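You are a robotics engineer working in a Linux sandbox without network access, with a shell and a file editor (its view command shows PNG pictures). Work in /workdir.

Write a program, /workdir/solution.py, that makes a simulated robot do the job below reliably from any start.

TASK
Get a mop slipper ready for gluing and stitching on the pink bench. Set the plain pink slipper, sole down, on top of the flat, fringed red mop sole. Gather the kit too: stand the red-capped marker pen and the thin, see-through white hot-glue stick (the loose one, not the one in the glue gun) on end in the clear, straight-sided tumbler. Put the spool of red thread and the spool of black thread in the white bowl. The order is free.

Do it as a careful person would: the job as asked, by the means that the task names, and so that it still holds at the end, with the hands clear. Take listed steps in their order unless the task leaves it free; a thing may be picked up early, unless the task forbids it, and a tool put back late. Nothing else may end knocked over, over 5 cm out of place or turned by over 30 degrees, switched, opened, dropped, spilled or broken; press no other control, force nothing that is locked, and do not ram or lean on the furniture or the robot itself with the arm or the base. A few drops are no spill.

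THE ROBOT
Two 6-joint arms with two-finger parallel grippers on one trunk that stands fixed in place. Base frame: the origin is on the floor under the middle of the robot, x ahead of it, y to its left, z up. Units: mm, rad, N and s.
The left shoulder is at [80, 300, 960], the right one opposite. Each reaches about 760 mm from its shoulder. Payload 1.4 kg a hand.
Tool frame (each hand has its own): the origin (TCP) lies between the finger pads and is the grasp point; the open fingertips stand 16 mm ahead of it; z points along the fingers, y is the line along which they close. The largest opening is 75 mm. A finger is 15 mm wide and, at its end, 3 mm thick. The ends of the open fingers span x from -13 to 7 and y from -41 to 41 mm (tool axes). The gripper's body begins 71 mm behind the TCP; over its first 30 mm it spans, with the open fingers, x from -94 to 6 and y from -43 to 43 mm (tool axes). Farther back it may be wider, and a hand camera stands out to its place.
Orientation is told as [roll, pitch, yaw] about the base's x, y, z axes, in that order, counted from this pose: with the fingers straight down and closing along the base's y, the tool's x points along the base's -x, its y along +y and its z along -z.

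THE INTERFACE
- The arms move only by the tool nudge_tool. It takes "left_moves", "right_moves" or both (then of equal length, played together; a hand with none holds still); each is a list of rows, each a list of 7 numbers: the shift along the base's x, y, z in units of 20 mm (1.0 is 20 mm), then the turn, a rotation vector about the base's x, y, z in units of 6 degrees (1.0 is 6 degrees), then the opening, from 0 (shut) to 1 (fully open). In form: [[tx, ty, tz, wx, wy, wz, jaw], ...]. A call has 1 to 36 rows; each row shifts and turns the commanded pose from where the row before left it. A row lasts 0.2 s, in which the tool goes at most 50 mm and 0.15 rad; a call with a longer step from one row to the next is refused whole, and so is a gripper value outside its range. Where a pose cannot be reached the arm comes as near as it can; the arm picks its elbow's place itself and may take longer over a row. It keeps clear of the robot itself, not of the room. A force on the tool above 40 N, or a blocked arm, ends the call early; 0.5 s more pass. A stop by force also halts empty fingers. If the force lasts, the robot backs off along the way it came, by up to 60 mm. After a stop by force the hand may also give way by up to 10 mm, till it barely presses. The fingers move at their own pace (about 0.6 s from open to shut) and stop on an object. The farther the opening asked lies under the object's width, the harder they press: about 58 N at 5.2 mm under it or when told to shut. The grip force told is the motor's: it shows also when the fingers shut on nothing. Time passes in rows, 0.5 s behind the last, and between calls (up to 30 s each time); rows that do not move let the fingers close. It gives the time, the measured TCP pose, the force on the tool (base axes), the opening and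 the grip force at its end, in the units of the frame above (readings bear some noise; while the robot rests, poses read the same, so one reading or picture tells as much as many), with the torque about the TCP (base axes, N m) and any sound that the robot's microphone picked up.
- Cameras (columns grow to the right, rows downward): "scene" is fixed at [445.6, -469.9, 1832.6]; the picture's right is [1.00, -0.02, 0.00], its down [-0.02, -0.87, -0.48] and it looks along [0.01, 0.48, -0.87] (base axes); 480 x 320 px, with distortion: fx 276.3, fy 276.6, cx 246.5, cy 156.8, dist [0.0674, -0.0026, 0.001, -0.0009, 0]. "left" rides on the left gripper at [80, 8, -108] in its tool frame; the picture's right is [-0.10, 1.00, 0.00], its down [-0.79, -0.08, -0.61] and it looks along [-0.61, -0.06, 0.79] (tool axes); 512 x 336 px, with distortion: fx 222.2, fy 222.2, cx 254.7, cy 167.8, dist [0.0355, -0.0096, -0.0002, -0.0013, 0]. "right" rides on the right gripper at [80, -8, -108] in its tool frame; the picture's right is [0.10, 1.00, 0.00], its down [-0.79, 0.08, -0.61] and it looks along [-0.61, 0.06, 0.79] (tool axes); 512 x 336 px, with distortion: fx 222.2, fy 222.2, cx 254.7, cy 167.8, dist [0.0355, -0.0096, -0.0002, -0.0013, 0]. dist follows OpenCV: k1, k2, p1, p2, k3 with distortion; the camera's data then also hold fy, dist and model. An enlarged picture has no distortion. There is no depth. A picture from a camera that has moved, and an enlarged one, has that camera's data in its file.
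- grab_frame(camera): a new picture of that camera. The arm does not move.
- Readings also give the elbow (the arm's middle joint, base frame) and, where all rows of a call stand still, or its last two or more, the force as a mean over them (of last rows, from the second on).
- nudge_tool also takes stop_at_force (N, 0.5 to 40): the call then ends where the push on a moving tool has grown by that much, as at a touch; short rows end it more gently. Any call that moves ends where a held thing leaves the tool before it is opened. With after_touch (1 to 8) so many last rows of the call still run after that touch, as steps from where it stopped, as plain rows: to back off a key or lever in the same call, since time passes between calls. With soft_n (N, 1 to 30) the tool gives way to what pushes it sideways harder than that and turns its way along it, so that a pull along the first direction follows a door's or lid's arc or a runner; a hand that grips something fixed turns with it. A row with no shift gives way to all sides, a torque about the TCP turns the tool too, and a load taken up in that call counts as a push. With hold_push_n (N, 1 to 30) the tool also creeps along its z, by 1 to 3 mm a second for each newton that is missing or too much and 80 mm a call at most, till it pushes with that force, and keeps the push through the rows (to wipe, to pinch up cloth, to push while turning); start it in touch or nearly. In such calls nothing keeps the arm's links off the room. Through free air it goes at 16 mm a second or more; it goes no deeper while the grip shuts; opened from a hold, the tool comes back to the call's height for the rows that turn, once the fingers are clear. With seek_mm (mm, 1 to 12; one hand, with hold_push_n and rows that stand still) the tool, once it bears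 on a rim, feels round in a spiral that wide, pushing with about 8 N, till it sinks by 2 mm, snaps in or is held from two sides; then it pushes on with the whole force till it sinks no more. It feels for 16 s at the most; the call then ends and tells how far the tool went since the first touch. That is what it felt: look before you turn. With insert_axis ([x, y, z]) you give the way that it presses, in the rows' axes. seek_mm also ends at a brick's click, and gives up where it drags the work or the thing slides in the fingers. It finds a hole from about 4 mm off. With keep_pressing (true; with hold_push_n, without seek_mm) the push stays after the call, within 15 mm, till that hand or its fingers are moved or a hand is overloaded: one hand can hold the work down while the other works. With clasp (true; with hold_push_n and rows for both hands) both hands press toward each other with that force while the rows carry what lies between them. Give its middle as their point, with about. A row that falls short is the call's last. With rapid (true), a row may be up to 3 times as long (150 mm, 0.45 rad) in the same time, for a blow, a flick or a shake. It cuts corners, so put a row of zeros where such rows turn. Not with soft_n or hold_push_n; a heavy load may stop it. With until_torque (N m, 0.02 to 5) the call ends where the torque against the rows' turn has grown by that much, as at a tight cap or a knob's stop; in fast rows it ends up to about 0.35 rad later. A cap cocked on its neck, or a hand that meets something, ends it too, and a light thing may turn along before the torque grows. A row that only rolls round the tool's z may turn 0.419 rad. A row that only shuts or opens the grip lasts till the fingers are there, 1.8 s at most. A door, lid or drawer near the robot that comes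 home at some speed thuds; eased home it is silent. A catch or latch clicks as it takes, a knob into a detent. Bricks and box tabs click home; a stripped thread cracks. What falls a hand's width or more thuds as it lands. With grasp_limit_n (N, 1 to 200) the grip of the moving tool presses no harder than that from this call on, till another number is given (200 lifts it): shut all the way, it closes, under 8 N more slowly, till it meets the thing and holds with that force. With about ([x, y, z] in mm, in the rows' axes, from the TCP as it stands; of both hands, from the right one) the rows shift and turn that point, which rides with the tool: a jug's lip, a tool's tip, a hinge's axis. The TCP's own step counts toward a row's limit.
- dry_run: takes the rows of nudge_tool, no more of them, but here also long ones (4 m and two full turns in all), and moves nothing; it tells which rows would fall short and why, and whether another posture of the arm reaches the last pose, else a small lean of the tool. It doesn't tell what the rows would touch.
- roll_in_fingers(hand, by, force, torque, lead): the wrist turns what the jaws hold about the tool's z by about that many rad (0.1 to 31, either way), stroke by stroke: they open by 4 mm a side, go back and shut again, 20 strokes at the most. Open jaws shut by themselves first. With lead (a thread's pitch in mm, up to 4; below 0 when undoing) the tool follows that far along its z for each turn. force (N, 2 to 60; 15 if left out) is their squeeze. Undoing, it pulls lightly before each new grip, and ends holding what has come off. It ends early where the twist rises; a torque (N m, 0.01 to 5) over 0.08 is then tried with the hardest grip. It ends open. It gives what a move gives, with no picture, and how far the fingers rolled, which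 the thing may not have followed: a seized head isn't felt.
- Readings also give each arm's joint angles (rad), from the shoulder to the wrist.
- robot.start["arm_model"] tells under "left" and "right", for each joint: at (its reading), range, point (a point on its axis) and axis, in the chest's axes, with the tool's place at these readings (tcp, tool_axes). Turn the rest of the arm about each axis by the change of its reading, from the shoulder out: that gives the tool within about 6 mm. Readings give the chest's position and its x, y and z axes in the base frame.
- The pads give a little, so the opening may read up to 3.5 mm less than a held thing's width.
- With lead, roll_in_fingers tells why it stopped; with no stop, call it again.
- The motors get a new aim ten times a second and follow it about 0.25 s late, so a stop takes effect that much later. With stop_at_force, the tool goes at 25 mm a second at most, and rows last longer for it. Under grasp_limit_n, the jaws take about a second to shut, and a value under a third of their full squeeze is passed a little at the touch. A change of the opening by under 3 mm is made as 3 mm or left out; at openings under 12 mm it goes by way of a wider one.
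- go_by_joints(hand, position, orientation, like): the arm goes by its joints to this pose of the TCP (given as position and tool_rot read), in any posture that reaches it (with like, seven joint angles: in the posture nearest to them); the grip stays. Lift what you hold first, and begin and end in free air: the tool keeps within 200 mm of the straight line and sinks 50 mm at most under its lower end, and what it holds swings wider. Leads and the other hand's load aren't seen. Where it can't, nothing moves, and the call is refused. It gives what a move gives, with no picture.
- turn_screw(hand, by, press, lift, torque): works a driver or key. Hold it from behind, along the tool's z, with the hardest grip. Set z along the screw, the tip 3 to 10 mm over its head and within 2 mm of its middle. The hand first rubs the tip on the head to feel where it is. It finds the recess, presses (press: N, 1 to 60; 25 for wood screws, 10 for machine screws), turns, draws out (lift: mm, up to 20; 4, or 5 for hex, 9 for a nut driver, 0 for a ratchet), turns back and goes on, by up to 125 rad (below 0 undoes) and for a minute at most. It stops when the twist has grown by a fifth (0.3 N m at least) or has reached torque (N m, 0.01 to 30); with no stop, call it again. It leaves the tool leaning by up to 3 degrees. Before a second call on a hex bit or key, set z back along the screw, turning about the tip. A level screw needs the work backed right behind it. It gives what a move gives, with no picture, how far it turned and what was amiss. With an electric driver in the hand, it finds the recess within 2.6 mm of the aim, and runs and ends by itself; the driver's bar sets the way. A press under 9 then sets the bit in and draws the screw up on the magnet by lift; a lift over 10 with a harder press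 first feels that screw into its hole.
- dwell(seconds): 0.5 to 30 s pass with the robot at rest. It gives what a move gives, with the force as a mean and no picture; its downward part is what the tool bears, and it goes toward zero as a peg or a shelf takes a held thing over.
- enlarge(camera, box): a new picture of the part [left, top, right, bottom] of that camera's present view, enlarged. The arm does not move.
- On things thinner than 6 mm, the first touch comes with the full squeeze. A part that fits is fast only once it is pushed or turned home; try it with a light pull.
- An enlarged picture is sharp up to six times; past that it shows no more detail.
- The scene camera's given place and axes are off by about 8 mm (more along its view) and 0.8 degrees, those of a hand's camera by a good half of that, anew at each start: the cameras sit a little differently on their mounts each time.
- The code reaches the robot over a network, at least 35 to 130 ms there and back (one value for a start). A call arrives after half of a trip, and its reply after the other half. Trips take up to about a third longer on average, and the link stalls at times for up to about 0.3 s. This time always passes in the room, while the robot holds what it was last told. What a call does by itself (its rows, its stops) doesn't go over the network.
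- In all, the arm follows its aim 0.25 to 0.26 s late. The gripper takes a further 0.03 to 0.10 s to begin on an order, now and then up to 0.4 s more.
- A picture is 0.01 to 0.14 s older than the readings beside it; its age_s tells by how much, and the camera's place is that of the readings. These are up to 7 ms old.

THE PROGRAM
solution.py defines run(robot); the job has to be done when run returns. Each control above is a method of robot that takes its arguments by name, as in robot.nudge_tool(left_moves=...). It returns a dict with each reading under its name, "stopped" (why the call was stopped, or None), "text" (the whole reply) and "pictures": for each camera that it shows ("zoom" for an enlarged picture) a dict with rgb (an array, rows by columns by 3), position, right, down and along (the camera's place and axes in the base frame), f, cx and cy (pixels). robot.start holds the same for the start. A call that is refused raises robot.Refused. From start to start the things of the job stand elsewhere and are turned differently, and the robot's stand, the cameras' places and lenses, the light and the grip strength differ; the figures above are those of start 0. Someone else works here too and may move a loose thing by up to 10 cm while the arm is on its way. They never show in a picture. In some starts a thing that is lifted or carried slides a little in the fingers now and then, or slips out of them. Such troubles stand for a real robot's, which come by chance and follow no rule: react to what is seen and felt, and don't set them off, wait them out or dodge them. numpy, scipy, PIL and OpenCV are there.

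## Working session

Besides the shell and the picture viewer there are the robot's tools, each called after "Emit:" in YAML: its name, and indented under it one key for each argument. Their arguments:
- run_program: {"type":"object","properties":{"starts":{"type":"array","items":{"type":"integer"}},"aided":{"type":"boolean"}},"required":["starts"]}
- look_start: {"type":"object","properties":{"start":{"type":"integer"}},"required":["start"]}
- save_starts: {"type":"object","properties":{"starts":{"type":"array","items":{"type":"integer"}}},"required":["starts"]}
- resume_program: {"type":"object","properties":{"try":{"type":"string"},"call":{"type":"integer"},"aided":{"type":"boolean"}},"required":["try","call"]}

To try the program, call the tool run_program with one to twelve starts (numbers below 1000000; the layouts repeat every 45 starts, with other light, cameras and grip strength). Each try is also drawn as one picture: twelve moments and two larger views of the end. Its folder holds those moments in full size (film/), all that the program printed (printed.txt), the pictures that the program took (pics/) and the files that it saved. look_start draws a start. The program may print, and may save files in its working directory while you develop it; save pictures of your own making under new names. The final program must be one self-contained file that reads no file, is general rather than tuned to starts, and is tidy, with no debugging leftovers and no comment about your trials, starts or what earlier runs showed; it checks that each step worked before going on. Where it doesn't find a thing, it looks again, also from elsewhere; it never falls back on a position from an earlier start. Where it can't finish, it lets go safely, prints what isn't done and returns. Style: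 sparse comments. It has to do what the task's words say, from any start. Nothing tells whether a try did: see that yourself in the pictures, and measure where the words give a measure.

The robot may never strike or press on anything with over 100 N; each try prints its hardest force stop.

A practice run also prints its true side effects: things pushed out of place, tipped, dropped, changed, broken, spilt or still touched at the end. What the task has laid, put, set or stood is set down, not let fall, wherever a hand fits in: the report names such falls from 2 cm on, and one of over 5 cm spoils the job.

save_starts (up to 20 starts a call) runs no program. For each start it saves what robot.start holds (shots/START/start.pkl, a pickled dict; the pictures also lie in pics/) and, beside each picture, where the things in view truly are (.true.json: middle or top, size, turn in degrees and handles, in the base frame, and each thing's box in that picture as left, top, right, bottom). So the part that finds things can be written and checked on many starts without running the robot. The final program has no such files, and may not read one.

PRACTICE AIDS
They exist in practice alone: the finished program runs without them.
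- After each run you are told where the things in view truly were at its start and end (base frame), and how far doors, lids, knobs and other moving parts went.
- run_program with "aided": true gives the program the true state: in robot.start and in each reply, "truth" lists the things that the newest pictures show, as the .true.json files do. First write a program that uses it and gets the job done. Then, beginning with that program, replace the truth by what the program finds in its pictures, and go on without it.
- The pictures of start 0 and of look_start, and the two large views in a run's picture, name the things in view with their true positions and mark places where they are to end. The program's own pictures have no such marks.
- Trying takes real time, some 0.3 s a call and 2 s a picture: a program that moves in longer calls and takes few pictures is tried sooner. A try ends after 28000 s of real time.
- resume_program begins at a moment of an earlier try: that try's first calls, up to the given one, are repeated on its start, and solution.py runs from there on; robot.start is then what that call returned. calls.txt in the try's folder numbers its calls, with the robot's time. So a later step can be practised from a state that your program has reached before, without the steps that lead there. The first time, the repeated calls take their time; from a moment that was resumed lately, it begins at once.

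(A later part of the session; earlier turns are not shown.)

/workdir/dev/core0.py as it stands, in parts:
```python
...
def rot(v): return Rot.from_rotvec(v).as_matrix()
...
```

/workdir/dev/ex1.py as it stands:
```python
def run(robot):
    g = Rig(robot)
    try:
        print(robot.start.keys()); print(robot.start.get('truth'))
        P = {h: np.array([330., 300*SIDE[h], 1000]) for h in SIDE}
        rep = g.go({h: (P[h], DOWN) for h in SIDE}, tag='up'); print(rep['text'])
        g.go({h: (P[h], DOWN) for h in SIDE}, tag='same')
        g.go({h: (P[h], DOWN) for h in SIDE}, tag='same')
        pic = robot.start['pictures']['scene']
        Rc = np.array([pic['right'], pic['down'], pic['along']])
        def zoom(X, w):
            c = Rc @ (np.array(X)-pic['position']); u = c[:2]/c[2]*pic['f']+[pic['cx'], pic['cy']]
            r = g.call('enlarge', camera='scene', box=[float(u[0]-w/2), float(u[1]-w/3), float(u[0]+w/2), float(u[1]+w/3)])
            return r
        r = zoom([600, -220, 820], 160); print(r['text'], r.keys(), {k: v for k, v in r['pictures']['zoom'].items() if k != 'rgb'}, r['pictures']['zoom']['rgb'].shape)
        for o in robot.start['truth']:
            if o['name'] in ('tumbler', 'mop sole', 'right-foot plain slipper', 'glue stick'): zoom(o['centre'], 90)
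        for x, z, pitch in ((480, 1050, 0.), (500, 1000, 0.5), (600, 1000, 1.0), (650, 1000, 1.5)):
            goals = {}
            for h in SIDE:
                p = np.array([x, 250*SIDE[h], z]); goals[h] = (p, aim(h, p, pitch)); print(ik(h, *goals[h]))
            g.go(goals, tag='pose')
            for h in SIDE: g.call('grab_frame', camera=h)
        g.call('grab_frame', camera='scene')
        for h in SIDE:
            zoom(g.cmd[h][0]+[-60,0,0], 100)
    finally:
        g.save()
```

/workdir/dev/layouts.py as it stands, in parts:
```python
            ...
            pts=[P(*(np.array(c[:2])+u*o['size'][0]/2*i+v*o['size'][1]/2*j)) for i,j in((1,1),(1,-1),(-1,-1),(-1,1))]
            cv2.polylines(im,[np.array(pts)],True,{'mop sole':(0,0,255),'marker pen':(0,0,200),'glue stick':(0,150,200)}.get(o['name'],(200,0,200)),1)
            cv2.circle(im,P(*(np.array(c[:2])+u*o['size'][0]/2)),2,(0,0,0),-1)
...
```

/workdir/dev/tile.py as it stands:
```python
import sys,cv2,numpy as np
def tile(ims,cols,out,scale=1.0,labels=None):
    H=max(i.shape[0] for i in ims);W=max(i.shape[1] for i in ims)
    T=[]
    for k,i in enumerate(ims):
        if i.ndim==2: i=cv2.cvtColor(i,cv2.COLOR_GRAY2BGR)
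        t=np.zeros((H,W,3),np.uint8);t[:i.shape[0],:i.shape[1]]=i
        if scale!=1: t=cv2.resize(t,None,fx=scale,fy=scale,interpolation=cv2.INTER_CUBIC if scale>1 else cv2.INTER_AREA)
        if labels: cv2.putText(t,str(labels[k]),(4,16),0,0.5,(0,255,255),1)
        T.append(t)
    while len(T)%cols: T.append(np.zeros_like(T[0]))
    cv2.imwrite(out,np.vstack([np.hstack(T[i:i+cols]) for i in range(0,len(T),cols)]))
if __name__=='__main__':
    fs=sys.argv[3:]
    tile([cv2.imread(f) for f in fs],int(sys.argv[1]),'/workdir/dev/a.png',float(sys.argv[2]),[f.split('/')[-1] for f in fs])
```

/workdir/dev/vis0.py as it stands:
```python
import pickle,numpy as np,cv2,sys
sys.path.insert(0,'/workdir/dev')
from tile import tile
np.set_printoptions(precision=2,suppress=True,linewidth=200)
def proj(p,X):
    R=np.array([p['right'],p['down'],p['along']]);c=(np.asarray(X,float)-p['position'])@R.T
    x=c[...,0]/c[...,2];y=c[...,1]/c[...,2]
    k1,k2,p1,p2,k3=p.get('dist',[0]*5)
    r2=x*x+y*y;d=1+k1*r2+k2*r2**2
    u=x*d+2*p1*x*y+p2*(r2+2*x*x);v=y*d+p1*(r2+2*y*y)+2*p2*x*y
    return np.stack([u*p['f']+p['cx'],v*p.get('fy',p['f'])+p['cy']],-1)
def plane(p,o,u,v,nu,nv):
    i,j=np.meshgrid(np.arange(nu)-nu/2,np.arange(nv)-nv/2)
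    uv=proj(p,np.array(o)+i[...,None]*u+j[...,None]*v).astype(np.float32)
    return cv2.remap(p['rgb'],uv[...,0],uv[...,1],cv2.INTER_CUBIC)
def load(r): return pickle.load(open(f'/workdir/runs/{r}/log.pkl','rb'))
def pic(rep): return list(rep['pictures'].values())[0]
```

View /workdir/dev/a.png

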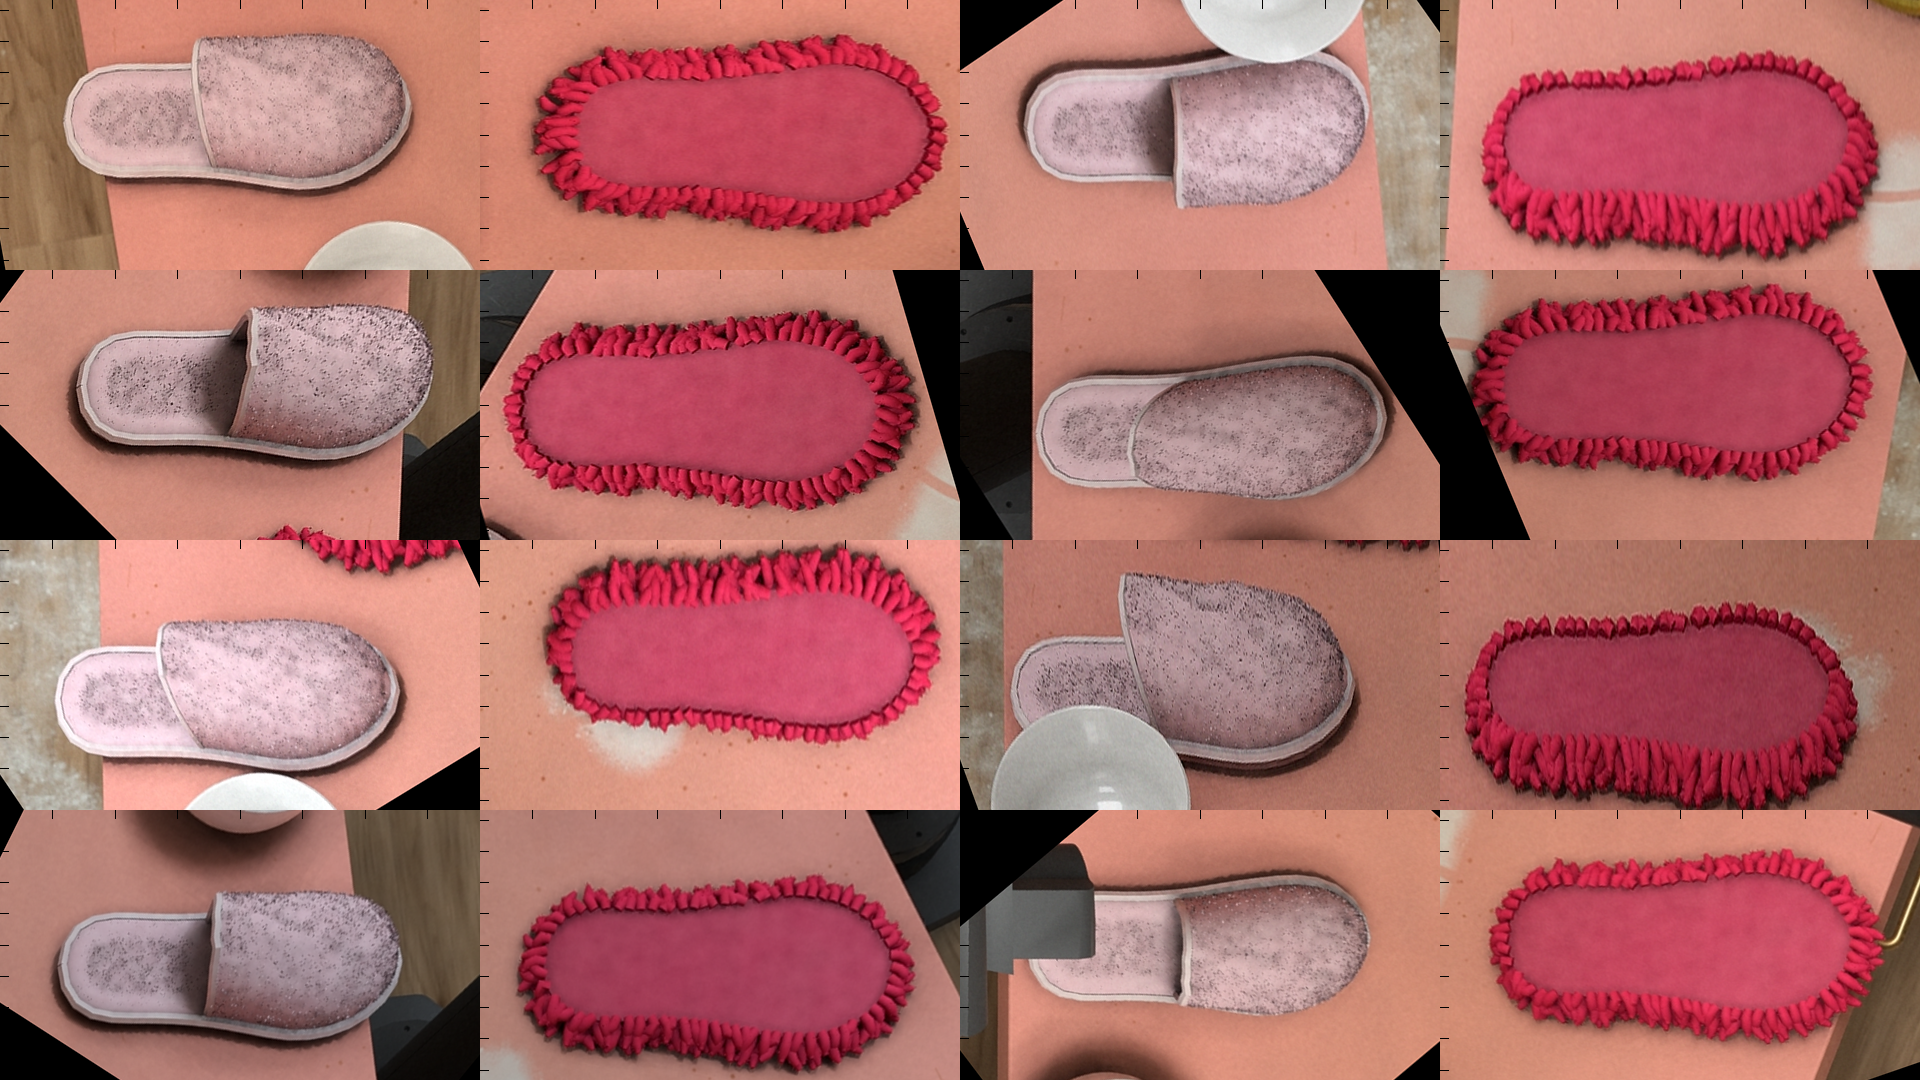

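```bash
cd /workdir; cat > dev/t2.py <<'E'
from vis0 import *
ims=[]
for s in (4,8):
    L=load(f'006_start{s}')
    P=[pic(r) for n,k,r in L if k and k['tag']=='pose' and k.get('camera')=='left']
    ims+=[p['rgb'][::-1,::-1,::-1].copy() for p in P[:6]]
tile(ims,4,'dev/a.png')
E
python3 dev/t2.py
```

```text
(no output)
```

View /workdir/dev/a.png

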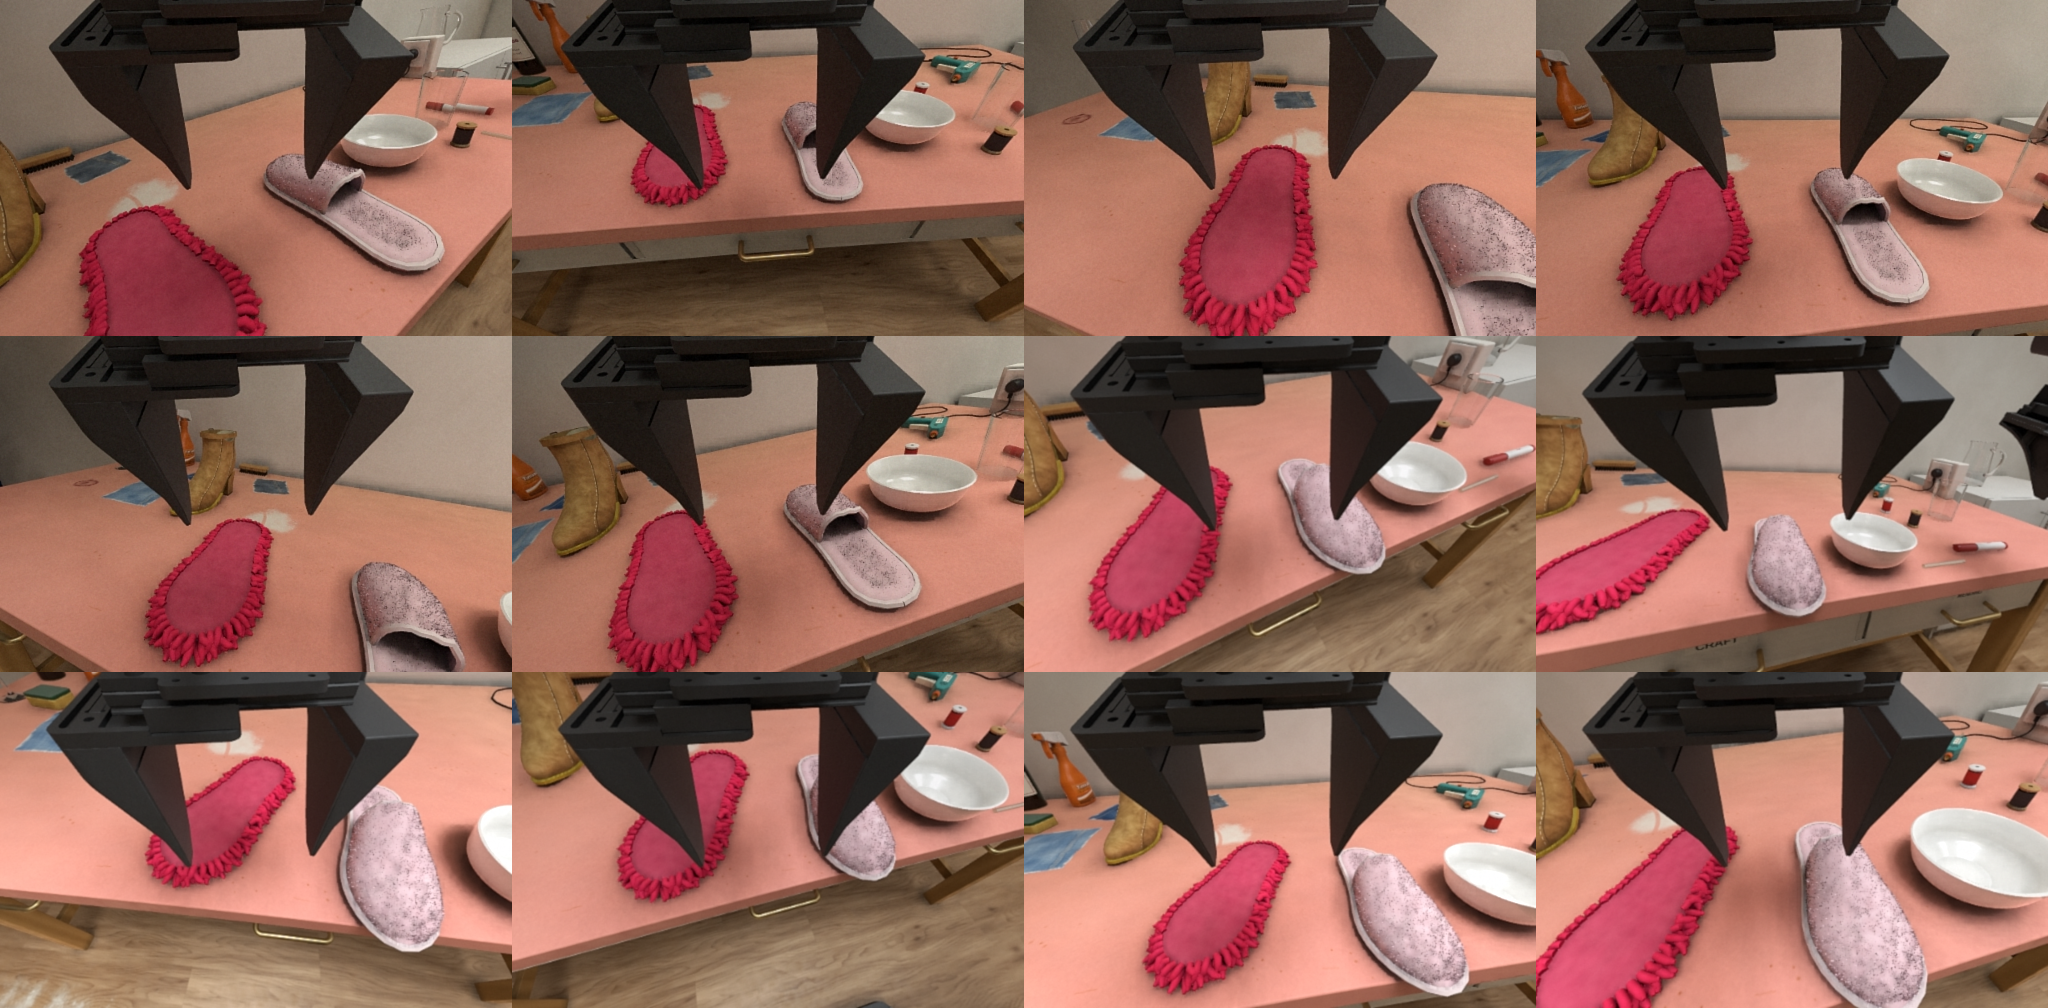

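```bash
cd /workdir; cat > dev/t2.py <<'E'
from vis0 import *
ims=[]
for s in (0,6):
    L=load(f'006_start{s}')
    P=[(pic(r),r) for n,k,r in L if k and k['tag']=='pose' and k.get('camera')=='right']
    print(P[0][1]['truth'][:2])
    ims+=[p['rgb'][::-1,::-1,::-1].copy() for p,r in P[2:8]]
tile(ims,4,'dev/a.png')
E
python3 dev/t2.py
```

```text
[{'name': 'thread spool', 'centre': [632.0, -146.0, 821.0], 'size': [28.0, 28.0, 43.0], 'yaw': -132.0, 'tilt': 0, 'foot_top_z': [800.0, 843.0]}, {'name': 'white bowl', 'centre': [646.0, 20.0, 831.0], 'size': [150.0, 146.0, 61.0], 'yaw': -93.0, 'tilt': 0, 'foot_top_z': [800.0, 861.0]}]
[{'name': 'thread spool', 'centre': [630.0, -121.0, 821.0], 'size': [28.0, 28.0, 43.0], 'yaw': -5.0, 'tilt': 0, 'foot_top_z': [800.0, 843.0]}, {'name': 'white bowl', 'centre': [541.0, 14.0, 831.0], 'size': [150.0, 146.0, 61.0], 'yaw': 4.0, 'tilt': 0, 'foot_top_z': [800.0, 861.0]}]
```

View /workdir/dev/a.png

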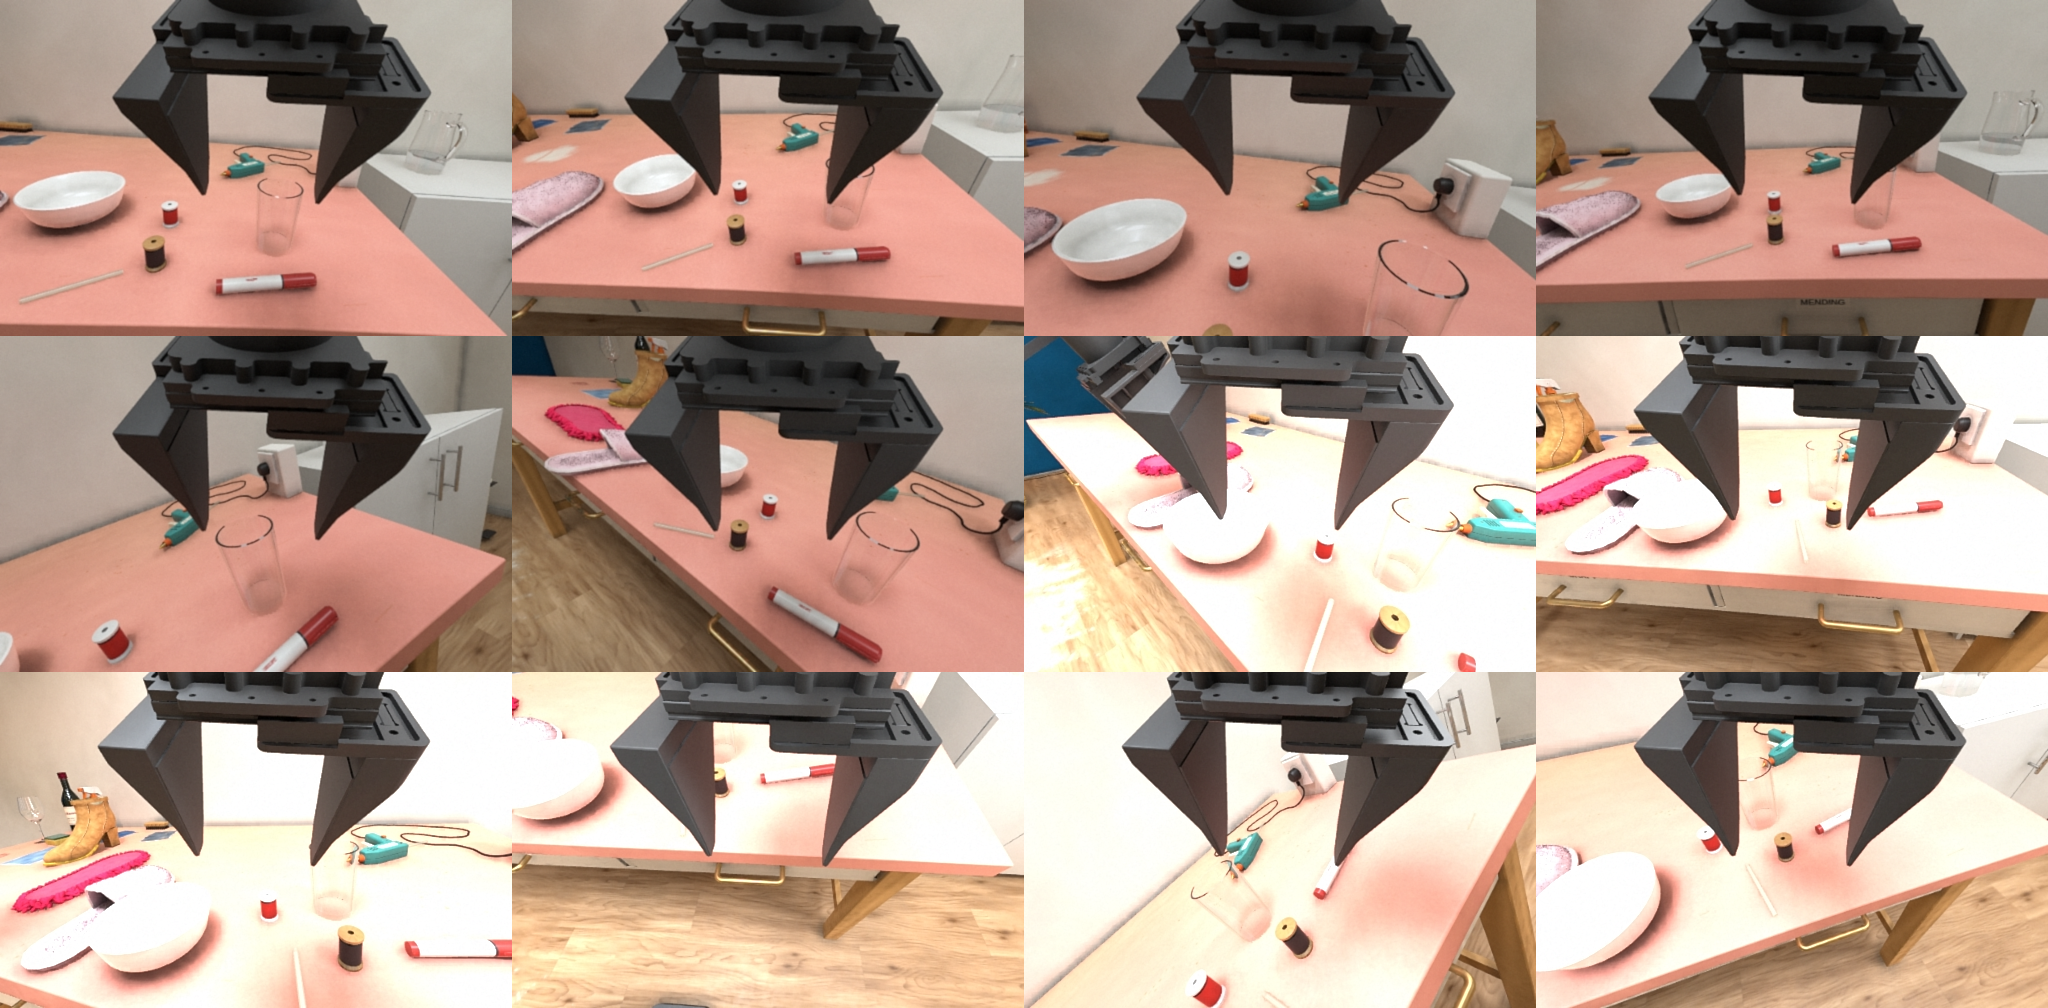

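```bash
cd /workdir; cat > dev/t2.py <<'E'
from vis0 import *
rows=[]
sw=np.zeros((3*60,50*30,3),np.uint8)
for s in range(50):
    d=pickle.load(open(f'shots/{s}/start.pkl','rb'))
    out=[]
    for i,c in enumerate(('scene','right','left')):
        p=d['pictures'][c]
        X=np.array([[x,y,800] for x in range(520,760,20) for y in (range(-480,500,20) if c=='scene' else list(range(-560,-440,10))+list(range(-170,-60,10)) if c=='right' else list(range(0,100,10))+list(range(500,600,10)))])
        uv=proj(p,X).round().astype(int);H,W=p['rgb'].shape[:2]
        m=(uv[:,0]>=0)&(uv[:,0]<W)&(uv[:,1]>=0)&(uv[:,1]<H)
        v=p['rgb'][uv[m,1],uv[m,0]].astype(int);v=v[v.sum(1)>250]
        col=np.median(v,0);out.append(col.astype(int));sw[i*60:i*60+60,s*30:s*30+30]=col[::-1]
    rows.append(np.concatenate(out))
rows=np.array(rows)
for i in range(3):
    o=np.argsort(rows[:,3*i+1]);print([(int(k),rows[k,3*i:3*i+3].tolist()) for k in list(o[:4])+list(o[-7:])])
for s in (0,2,6,8):
    L=load(f'006_start{s}')
    print(s,[np.median(pic(r)['rgb'].reshape(-1,3),0).astype(int).tolist() for n,k,r in L if k and k.get('camera')=='scene'])
E
python3 dev/t2.py
```

```text
[(31, [157, 111, 97]), (45, [180, 125, 112]), (4, [183, 127, 111]), (15, [184, 129, 115]), (47, [231, 165, 155]), (23, [236, 168, 146]), (10, [230, 169, 156]), (12, [238, 169, 157]), (5, [241, 171, 156]), (26, [242, 178, 156]), (1, [251, 183, 158])]
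[(29, [104, 103, 95]), (8, [203, 136, 122]), (27, [208, 139, 133]), (15, [215, 140, 126]), (26, [249, 181, 158]), (3, [255, 181, 159]), (10, [238, 183, 173]), (2, [249, 185, 170]), (16, [254, 185, 166]), (18, [254, 196, 180]), (6, [254, 241, 221])]
[(35, [199, 75, 96]), (39, [206, 89, 109]), (7, [217, 90, 115]), (0, [215, 92, 109]), (44, [252, 181, 161]), (29, [249, 182, 161]), (11, [253, 186, 173]), (14, [254, 186, 161]), (28, [254, 186, 159]), (5, [254, 192, 175]), (20, [253, 202, 195])]
0 [[167, 129, 103], [206, 137, 112], [206, 137, 112], [201, 133, 108], [193, 127, 103], [221, 144, 121], [212, 142, 120], [221, 144, 122], [205, 138, 116], [220, 141, 120], [200, 129, 111], [205, 134, 111], [200, 127, 103]]
2 [[184, 145, 123], [208, 156, 140], [215, 153, 137], [201, 146, 130], [191, 142, 126], [219, 151, 137], [199, 155, 144], [212, 148, 135], [186, 135, 119], [222, 156, 142], [225, 156, 144], [209, 148, 133], [204, 142, 126]]
6 [[154, 116, 97], [166, 115, 99], [167, 117, 100], [161, 112, 97], [151, 104, 88], [174, 115, 101], [163, 123, 110], [183, 121, 108], [182, 122, 108], [175, 116, 101], [182, 121, 108], [166, 113, 99], [161, 107, 91]]
8 [[149, 123, 106], [153, 115, 106], [175, 127, 116], [171, 123, 111], [170, 126, 115], [182, 131, 119], [166, 132, 121], [184, 132, 122], [163, 129, 121], [184, 130, 120], [182, 130, 121], [164, 125, 117], [171, 121, 111]]
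```

```bash
cd /workdir; cat > dev/t1.py <<'E'
from vis0 import *
ims=[]
for s in (0,6,4):
    L=load(f'006_start{s}')
    T=[o for o in L[0][2]['truth'] if 'size' in o];P=[pic(r) for n,k,r in L if k and k['tag'] in [o['name'] for o in T]]
    row=[]
    for o,p in sorted(zip(T,P),key=lambda x:x[0]['name']):
        c=np.array(o['centre']);a=np.radians(o['yaw']);nm=o['name']
        d=c-p['position'];d/=np.linalg.norm(d)
        if nm in('marker pen','glue stick'):
            u=np.array([np.cos(a),np.sin(a),0]);v=np.cross(d,u);v/=np.linalg.norm(v);k=.5
        elif nm in('tumbler','white bowl','thread spool'):
            u=np.cross(d,[0,0,1]);u/=np.linalg.norm(u);v=np.cross(d,u);k=.25 if nm=='thread spool' else .6
        else: continue
        im=plane(p,c,u*k,v*k,340,340)[:,:,::-1].copy()
        for j in range(-100,101,10): cv2.line(im,(int(170+j/k),0),(int(170+j/k),8 if j else 16),(0,0,0));cv2.line(im,(0,int(170+j/k)),(8 if j else 16,int(170+j/k)),(0,0,0))
        cv2.putText(im,'el %.0f'%np.degrees(np.arcsin(-d[2])),(250,330),0,.5,(0,0,0))
        row.append(im)
    ims+=row
tile(ims,6,'dev/a.png')
E
python3 dev/t1.py
```

```text
(no output)
```

View /workdir/dev/a.png

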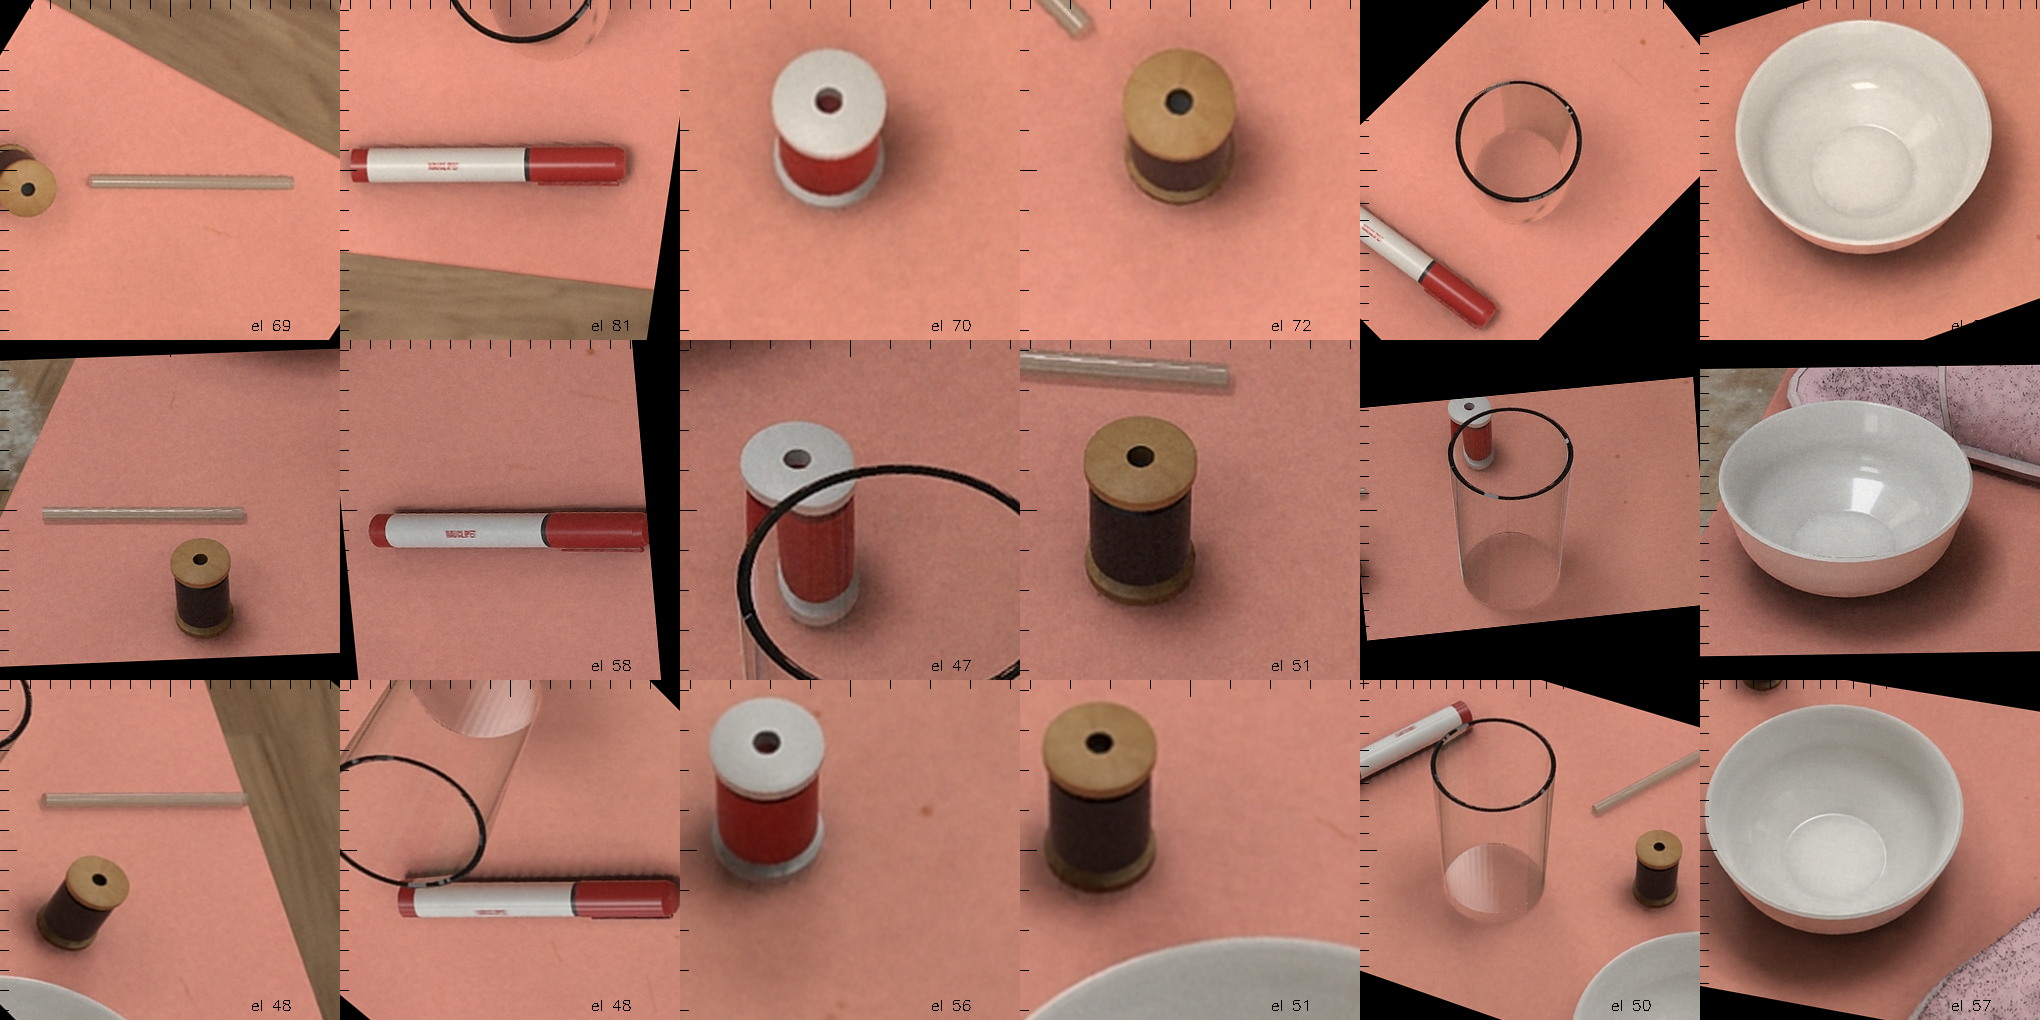

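```bash
cd /workdir; cat > dev/fit0.py <<'E'
from vis0 import *
from core0 import *
from scipy.optimize import least_squares
from scipy.ndimage import gaussian_filter1d
Z=np.array([0,0,1.])
def unit(v): return v/np.linalg.norm(v,axis=-1,keepdims=True)
SPOOL=dict(sides=[(-15,11,12.5,12.5)],rings=[(21.5,14,1),(-21.5,14,-1),(-17.3,12.5,0)])
MARKER=dict(sides=[(-58,8,8.3,8.3),(15,62,8.8,8.6)],rings=[(-67.5,7.7,-1),(67,7.5,1),(-59.5,8.3,0),(10,8.3,0)])
STICK=dict(sides=[(-48,48,3.5,3.5)],rings=[(-50,3.5,-1),(50,3.5,1)])
BOWL=dict(sides=[],rings=[(30,75,3)])
GLASS=dict(sides=[],rings=[(54.5,36,2)])
def revolve(c,ax,m,eye,n=12):
    e=eye-c;ea=e@ax;er=e-ea*ax;d=np.linalg.norm(er);u=er/d;v=np.cross(ax,u)
    P=[];T=[]
    for s0,s1,r0,r1 in m['sides']:
        s=np.linspace(s0,s1,n)[:,None];r=np.linspace(r0,r1,n)[:,None];k=min(r0/d,.9)
        for g in(1,-1): P.append(c+s*ax+r*(k*u+g*np.sqrt(1-k*k)*v));T.append(np.tile(ax,(n,1)))
    for s,r,kind in m['rings']:
        nn=max(6,int(r*.9))
        if kind==2 or (abs(kind)==1 and (ea-s)*kind>0 and r>10): a=np.linspace(-np.pi,np.pi,2*nn,endpoint=False)
        elif kind==3 or (abs(kind)==1 and (ea-s)*kind>0): a=np.pi+np.linspace(-1.2,1.2,nn)*(1.3 if kind==3 else 1)
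        else: a=np.linspace(-1.1,1.1,nn)
        a=a[:,None];P.append(c+s*ax+r*(np.cos(a)*u+np.sin(a)*v));T.append(-np.sin(a)*u+np.cos(a)*v)
    return np.vstack(P),np.vstack(T)
def moved(p,x,pivot):
    R=rot(x[3:]);q=dict(p);q['position']=pivot+x[:3]+R@(p['position']-pivot)
    for k in('right','down','along'): q[k]=R@p[k]
    return q
def edges(p,P,T,w,mask=None):
    uv=proj(p,P);t=unit(proj(p,P+T*.5)-uv);n=np.c_[-t[:,1],t[:,0]]
    s=np.arange(-w-2,w+2.01,.5)
    pr=0
    for o in(-1,0,1):
        g=(uv[:,None]+s[None,:,None]*n[:,None]+o*t[:,None]).astype(np.float32)
        pr=pr+cv2.remap(p['f32'],g[...,0],g[...,1],cv2.INTER_LINEAR,borderMode=cv2.BORDER_REPLICATE)/3
    e=np.linalg.norm(gaussian_filter1d(pr,1.4,axis=1,order=1,mode='nearest'),axis=2)*2
    e2=e*np.exp(-(s/w)**2/2);e2[:,:4]=0;e2[:,-4:]=0
    i=e2.argmax(1);k=np.arange(len(i));a,b,c=e[k,i-1],e[k,i],e[k,np.minimum(i+1,len(s)-1)]
    off=s[i]+np.clip(.25*(a-c)/np.minimum(a-2*b+c,-1e-6),-.5,.5)
    H,W=p['rgb'].shape[:2]
    ok=(uv[:,0]>3)&(uv[:,0]<W-4)&(uv[:,1]>3)&(uv[:,1]<H-4)&((P-p['position'])@p['along']>30)
    if mask is not None:
        j=np.clip(uv,0,[W-1,H-1]).round().astype(int);ok&=~mask[j[:,1],j[:,0]]
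    return uv+off[:,None]*n,n,np.minimum(b/4,1)*ok
def world(T,eye,edge=None):
    P=[]
    for o in T:
        c=np.array(o['centre'],float);a=np.radians(o.get('yaw',0));u=np.array([np.cos(a),np.sin(a),0]);nm=o['name']
        if nm=='thread spool': c[2]=821.5;P.append(revolve(c,Z,SPOOL,eye))
        if nm=='marker pen': P.append(revolve(c,u,MARKER,eye))
        if nm=='glue stick': c[2]=803.5;P.append(revolve(c,u,STICK,eye))
        if nm=='white bowl': P.append(revolve(c,Z,BOWL,eye))
        if nm=='tumbler': P.append(revolve(c,Z,GLASS,eye))
    if edge is not None:
        y=np.linspace(-520,500,80);P.append((np.c_[y*0+edge,y,y*0+800],np.tile([0,1.,0],(80,1))))
    return np.vstack([a for a,b in P]),np.vstack([b for a,b in P])
def prep(p):
    p['f32']=p['rgb'].astype(np.float32);return p
def fitcam(pics,T,pivot,x0,ws,mask=None,edge=None,prior=(10,.1)):
    x=np.array(x0,float)
    for w in ws:
        D=[]
        for p in pics:
            q=moved(p,x,pivot);P,Tn=world(T,q['position'],edge);t,n,wt=edges(q,P,Tn,w,mask);m=wt>0
            D.append((p,P[m],t[m],n[m],wt[m]))
        def f(x): return np.concatenate([((proj(moved(p,x,pivot),P)-t)*n).sum(1)*wt for p,P,t,n,wt in D]+[x[:3]/prior[0],x[3:]/prior[1]])
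        r=least_squares(f,x,loss='cauchy',f_scale=max(.5,w/5),x_scale=[1,1,1,.005,.005,.005]);x=r.x
    res=r.fun[:-6];C=np.linalg.inv(r.jac.T@r.jac)
    return x,np.mean(np.abs(res)<.7),len(res),np.sqrt(np.diag(C)),C
def draw(p,P):
    im=cv2.resize(p['rgb'][:,:,::-1],None,fx=2,fy=2,interpolation=cv2.INTER_CUBIC)
    P=P[(P-p['position'])@p['along']>30]
    for u in proj(p,P):
        if np.abs(u).max()<2000: cv2.circle(im,(int(round((u[0]+.25)*2*8)),int(round((u[1]+.25)*2*8))),6,(0,255,0),-1,cv2.LINE_AA,3)
    return im
def coarse(p,T,pivot,mask,edge):
    g=cv2.GaussianBlur(p['f32'],(0,0),1.5);gx=cv2.Sobel(g,cv2.CV_32F,1,0)/8;gy=cv2.Sobel(g,cv2.CV_32F,0,1)/8
    gx[mask]=0;gy[mask]=0
    P,Tn=world(T,p['position'],edge);H,W=mask.shape;out=[]
    m=(P-p['position'])@p['along']>50;P=P[m];Tn=Tn[m]
    uv=proj(p,P);m=(uv[:,0]>-30)&(uv[:,0]<W+30)&(uv[:,1]>-30)&(uv[:,1]<H+30);P=P[m];Tn=Tn[m]
    uv=proj(p,P);t=unit(proj(p,P+Tn*.5)-uv);n=np.c_[-t[:,1],t[:,0]]
    J=np.stack([(proj(moved(p,np.r_[0,0,0,np.eye(3)[k]*.02],pivot),P)-uv)/.02 for k in range(3)])
    a=np.radians(np.arange(-9,9.1,.9));G=np.stack(np.meshgrid(a,a,a),-1).reshape(-1,3)
    U=(uv+np.einsum('gk,kpc->gpc',G,J)).astype(np.float32)
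    e=cv2.remap(gx,U[...,0],U[...,1],cv2.INTER_LINEAR)*n[None,:,:1]+cv2.remap(gy,U[...,0],U[...,1],cv2.INTER_LINEAR)*n[None,:,1:]
    sc=np.minimum(np.linalg.norm(e,axis=2),12).sum(1)
    return G[np.argsort(-sc)[:4]]
def fingermask(rgb):
    m=(rgb.max(2)<105).astype(np.uint8);m[:125]=0;m=cv2.morphologyEx(m,cv2.MORPH_OPEN,np.ones((3,3)))
    n,l,st,_=cv2.connectedComponentsWithStats(m);return l==1+np.argmax(st[1:,4])
if __name__=='__main__':
  out={}
  for s in (0,3,4,5,8,13):
    L=load(f'006_start{s}');T=L[0][2]['truth']
    Pz=[prep(pic(r)) for n,k,r in L if k and k.get('camera')=='scene' and n=='enlarge']
    p0=Pz[0];best=None
    tl=Pz[:2]
    for dx in(-20,0,20):
        for dy in(-20,0,20):
            r=fitcam(tl,T,p0['position'],[dx,dy,0,0,0,0],(12,8,5,3,2),prior=(20,.05))
            if best is None or r[1]>best[1]: best=r
    x,good,n,sd,C=fitcam(Pz,T,p0['position'],best[0],(5,3,2,2),prior=(20,.05))
    print(s,'scene',x[:3],np.degrees(x[3:]),good,sd[:3])
    q=moved(Pz[0],x,p0['position'])
    dr=[o for o in T if 'drawer' in o['name']][0]['centre'][0]
    y=np.linspace(-520,-100,60);es=[]
    for e in np.arange(-235,-200,.5):
        P=np.c_[y*0+dr+e,y,y*0+800];t,n,wt=edges(q,P,np.tile([0,1.,0],(60,1)),1);es.append((wt*np.exp(-np.linalg.norm(t-proj(q,P),axis=1)**2*4)).sum())
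    print('  edge',np.arange(-235,-200,.5)[np.argmax(es)])
    out[s]=x
    if s==4: tile([draw(moved(p,x,p0['position']),world(T,q['position'])[0]) for p in Pz[4:8]],2,'dev/a.png')
  pickle.dump(out,open('dev/scenecal.pkl','wb'))
E
python3 dev/fit0.py
```

```text
0 scene [ 5.44 14.07 13.62] [-1.48  0.44 -0.26] 0.6782874617737003 [1.17 1.28 0.89]
  edge -221.0
3 scene [  3.28  -0.85 -23.67] [0.24 0.33 0.1 ] 0.7356608478802993 [0.6  0.5  0.76]
  edge -220.0
4 scene [ -6.88   2.23 -14.91] [ 0.66  0.41 -0.3 ] 0.6830783938814532 [1.01 0.76 0.82]
  edge -220.0
5 scene [ 3.15 -0.17  9.04] [ 0.42 -0.48 -0.16] 0.6795440151994934 [0.88 0.76 0.87]
  edge -219.5
8 scene [-7.42 -5.35 -7.12] [-0.44  0.55  0.68] 0.7245349867139061 [1.01 0.68 1.09]
  edge -217.5
13 scene [2.83 1.1  4.62] [-0.05  0.25  0.14] 0.6828496042216359 [1.29 0.72 1.4 ]
  edge -218.5
```

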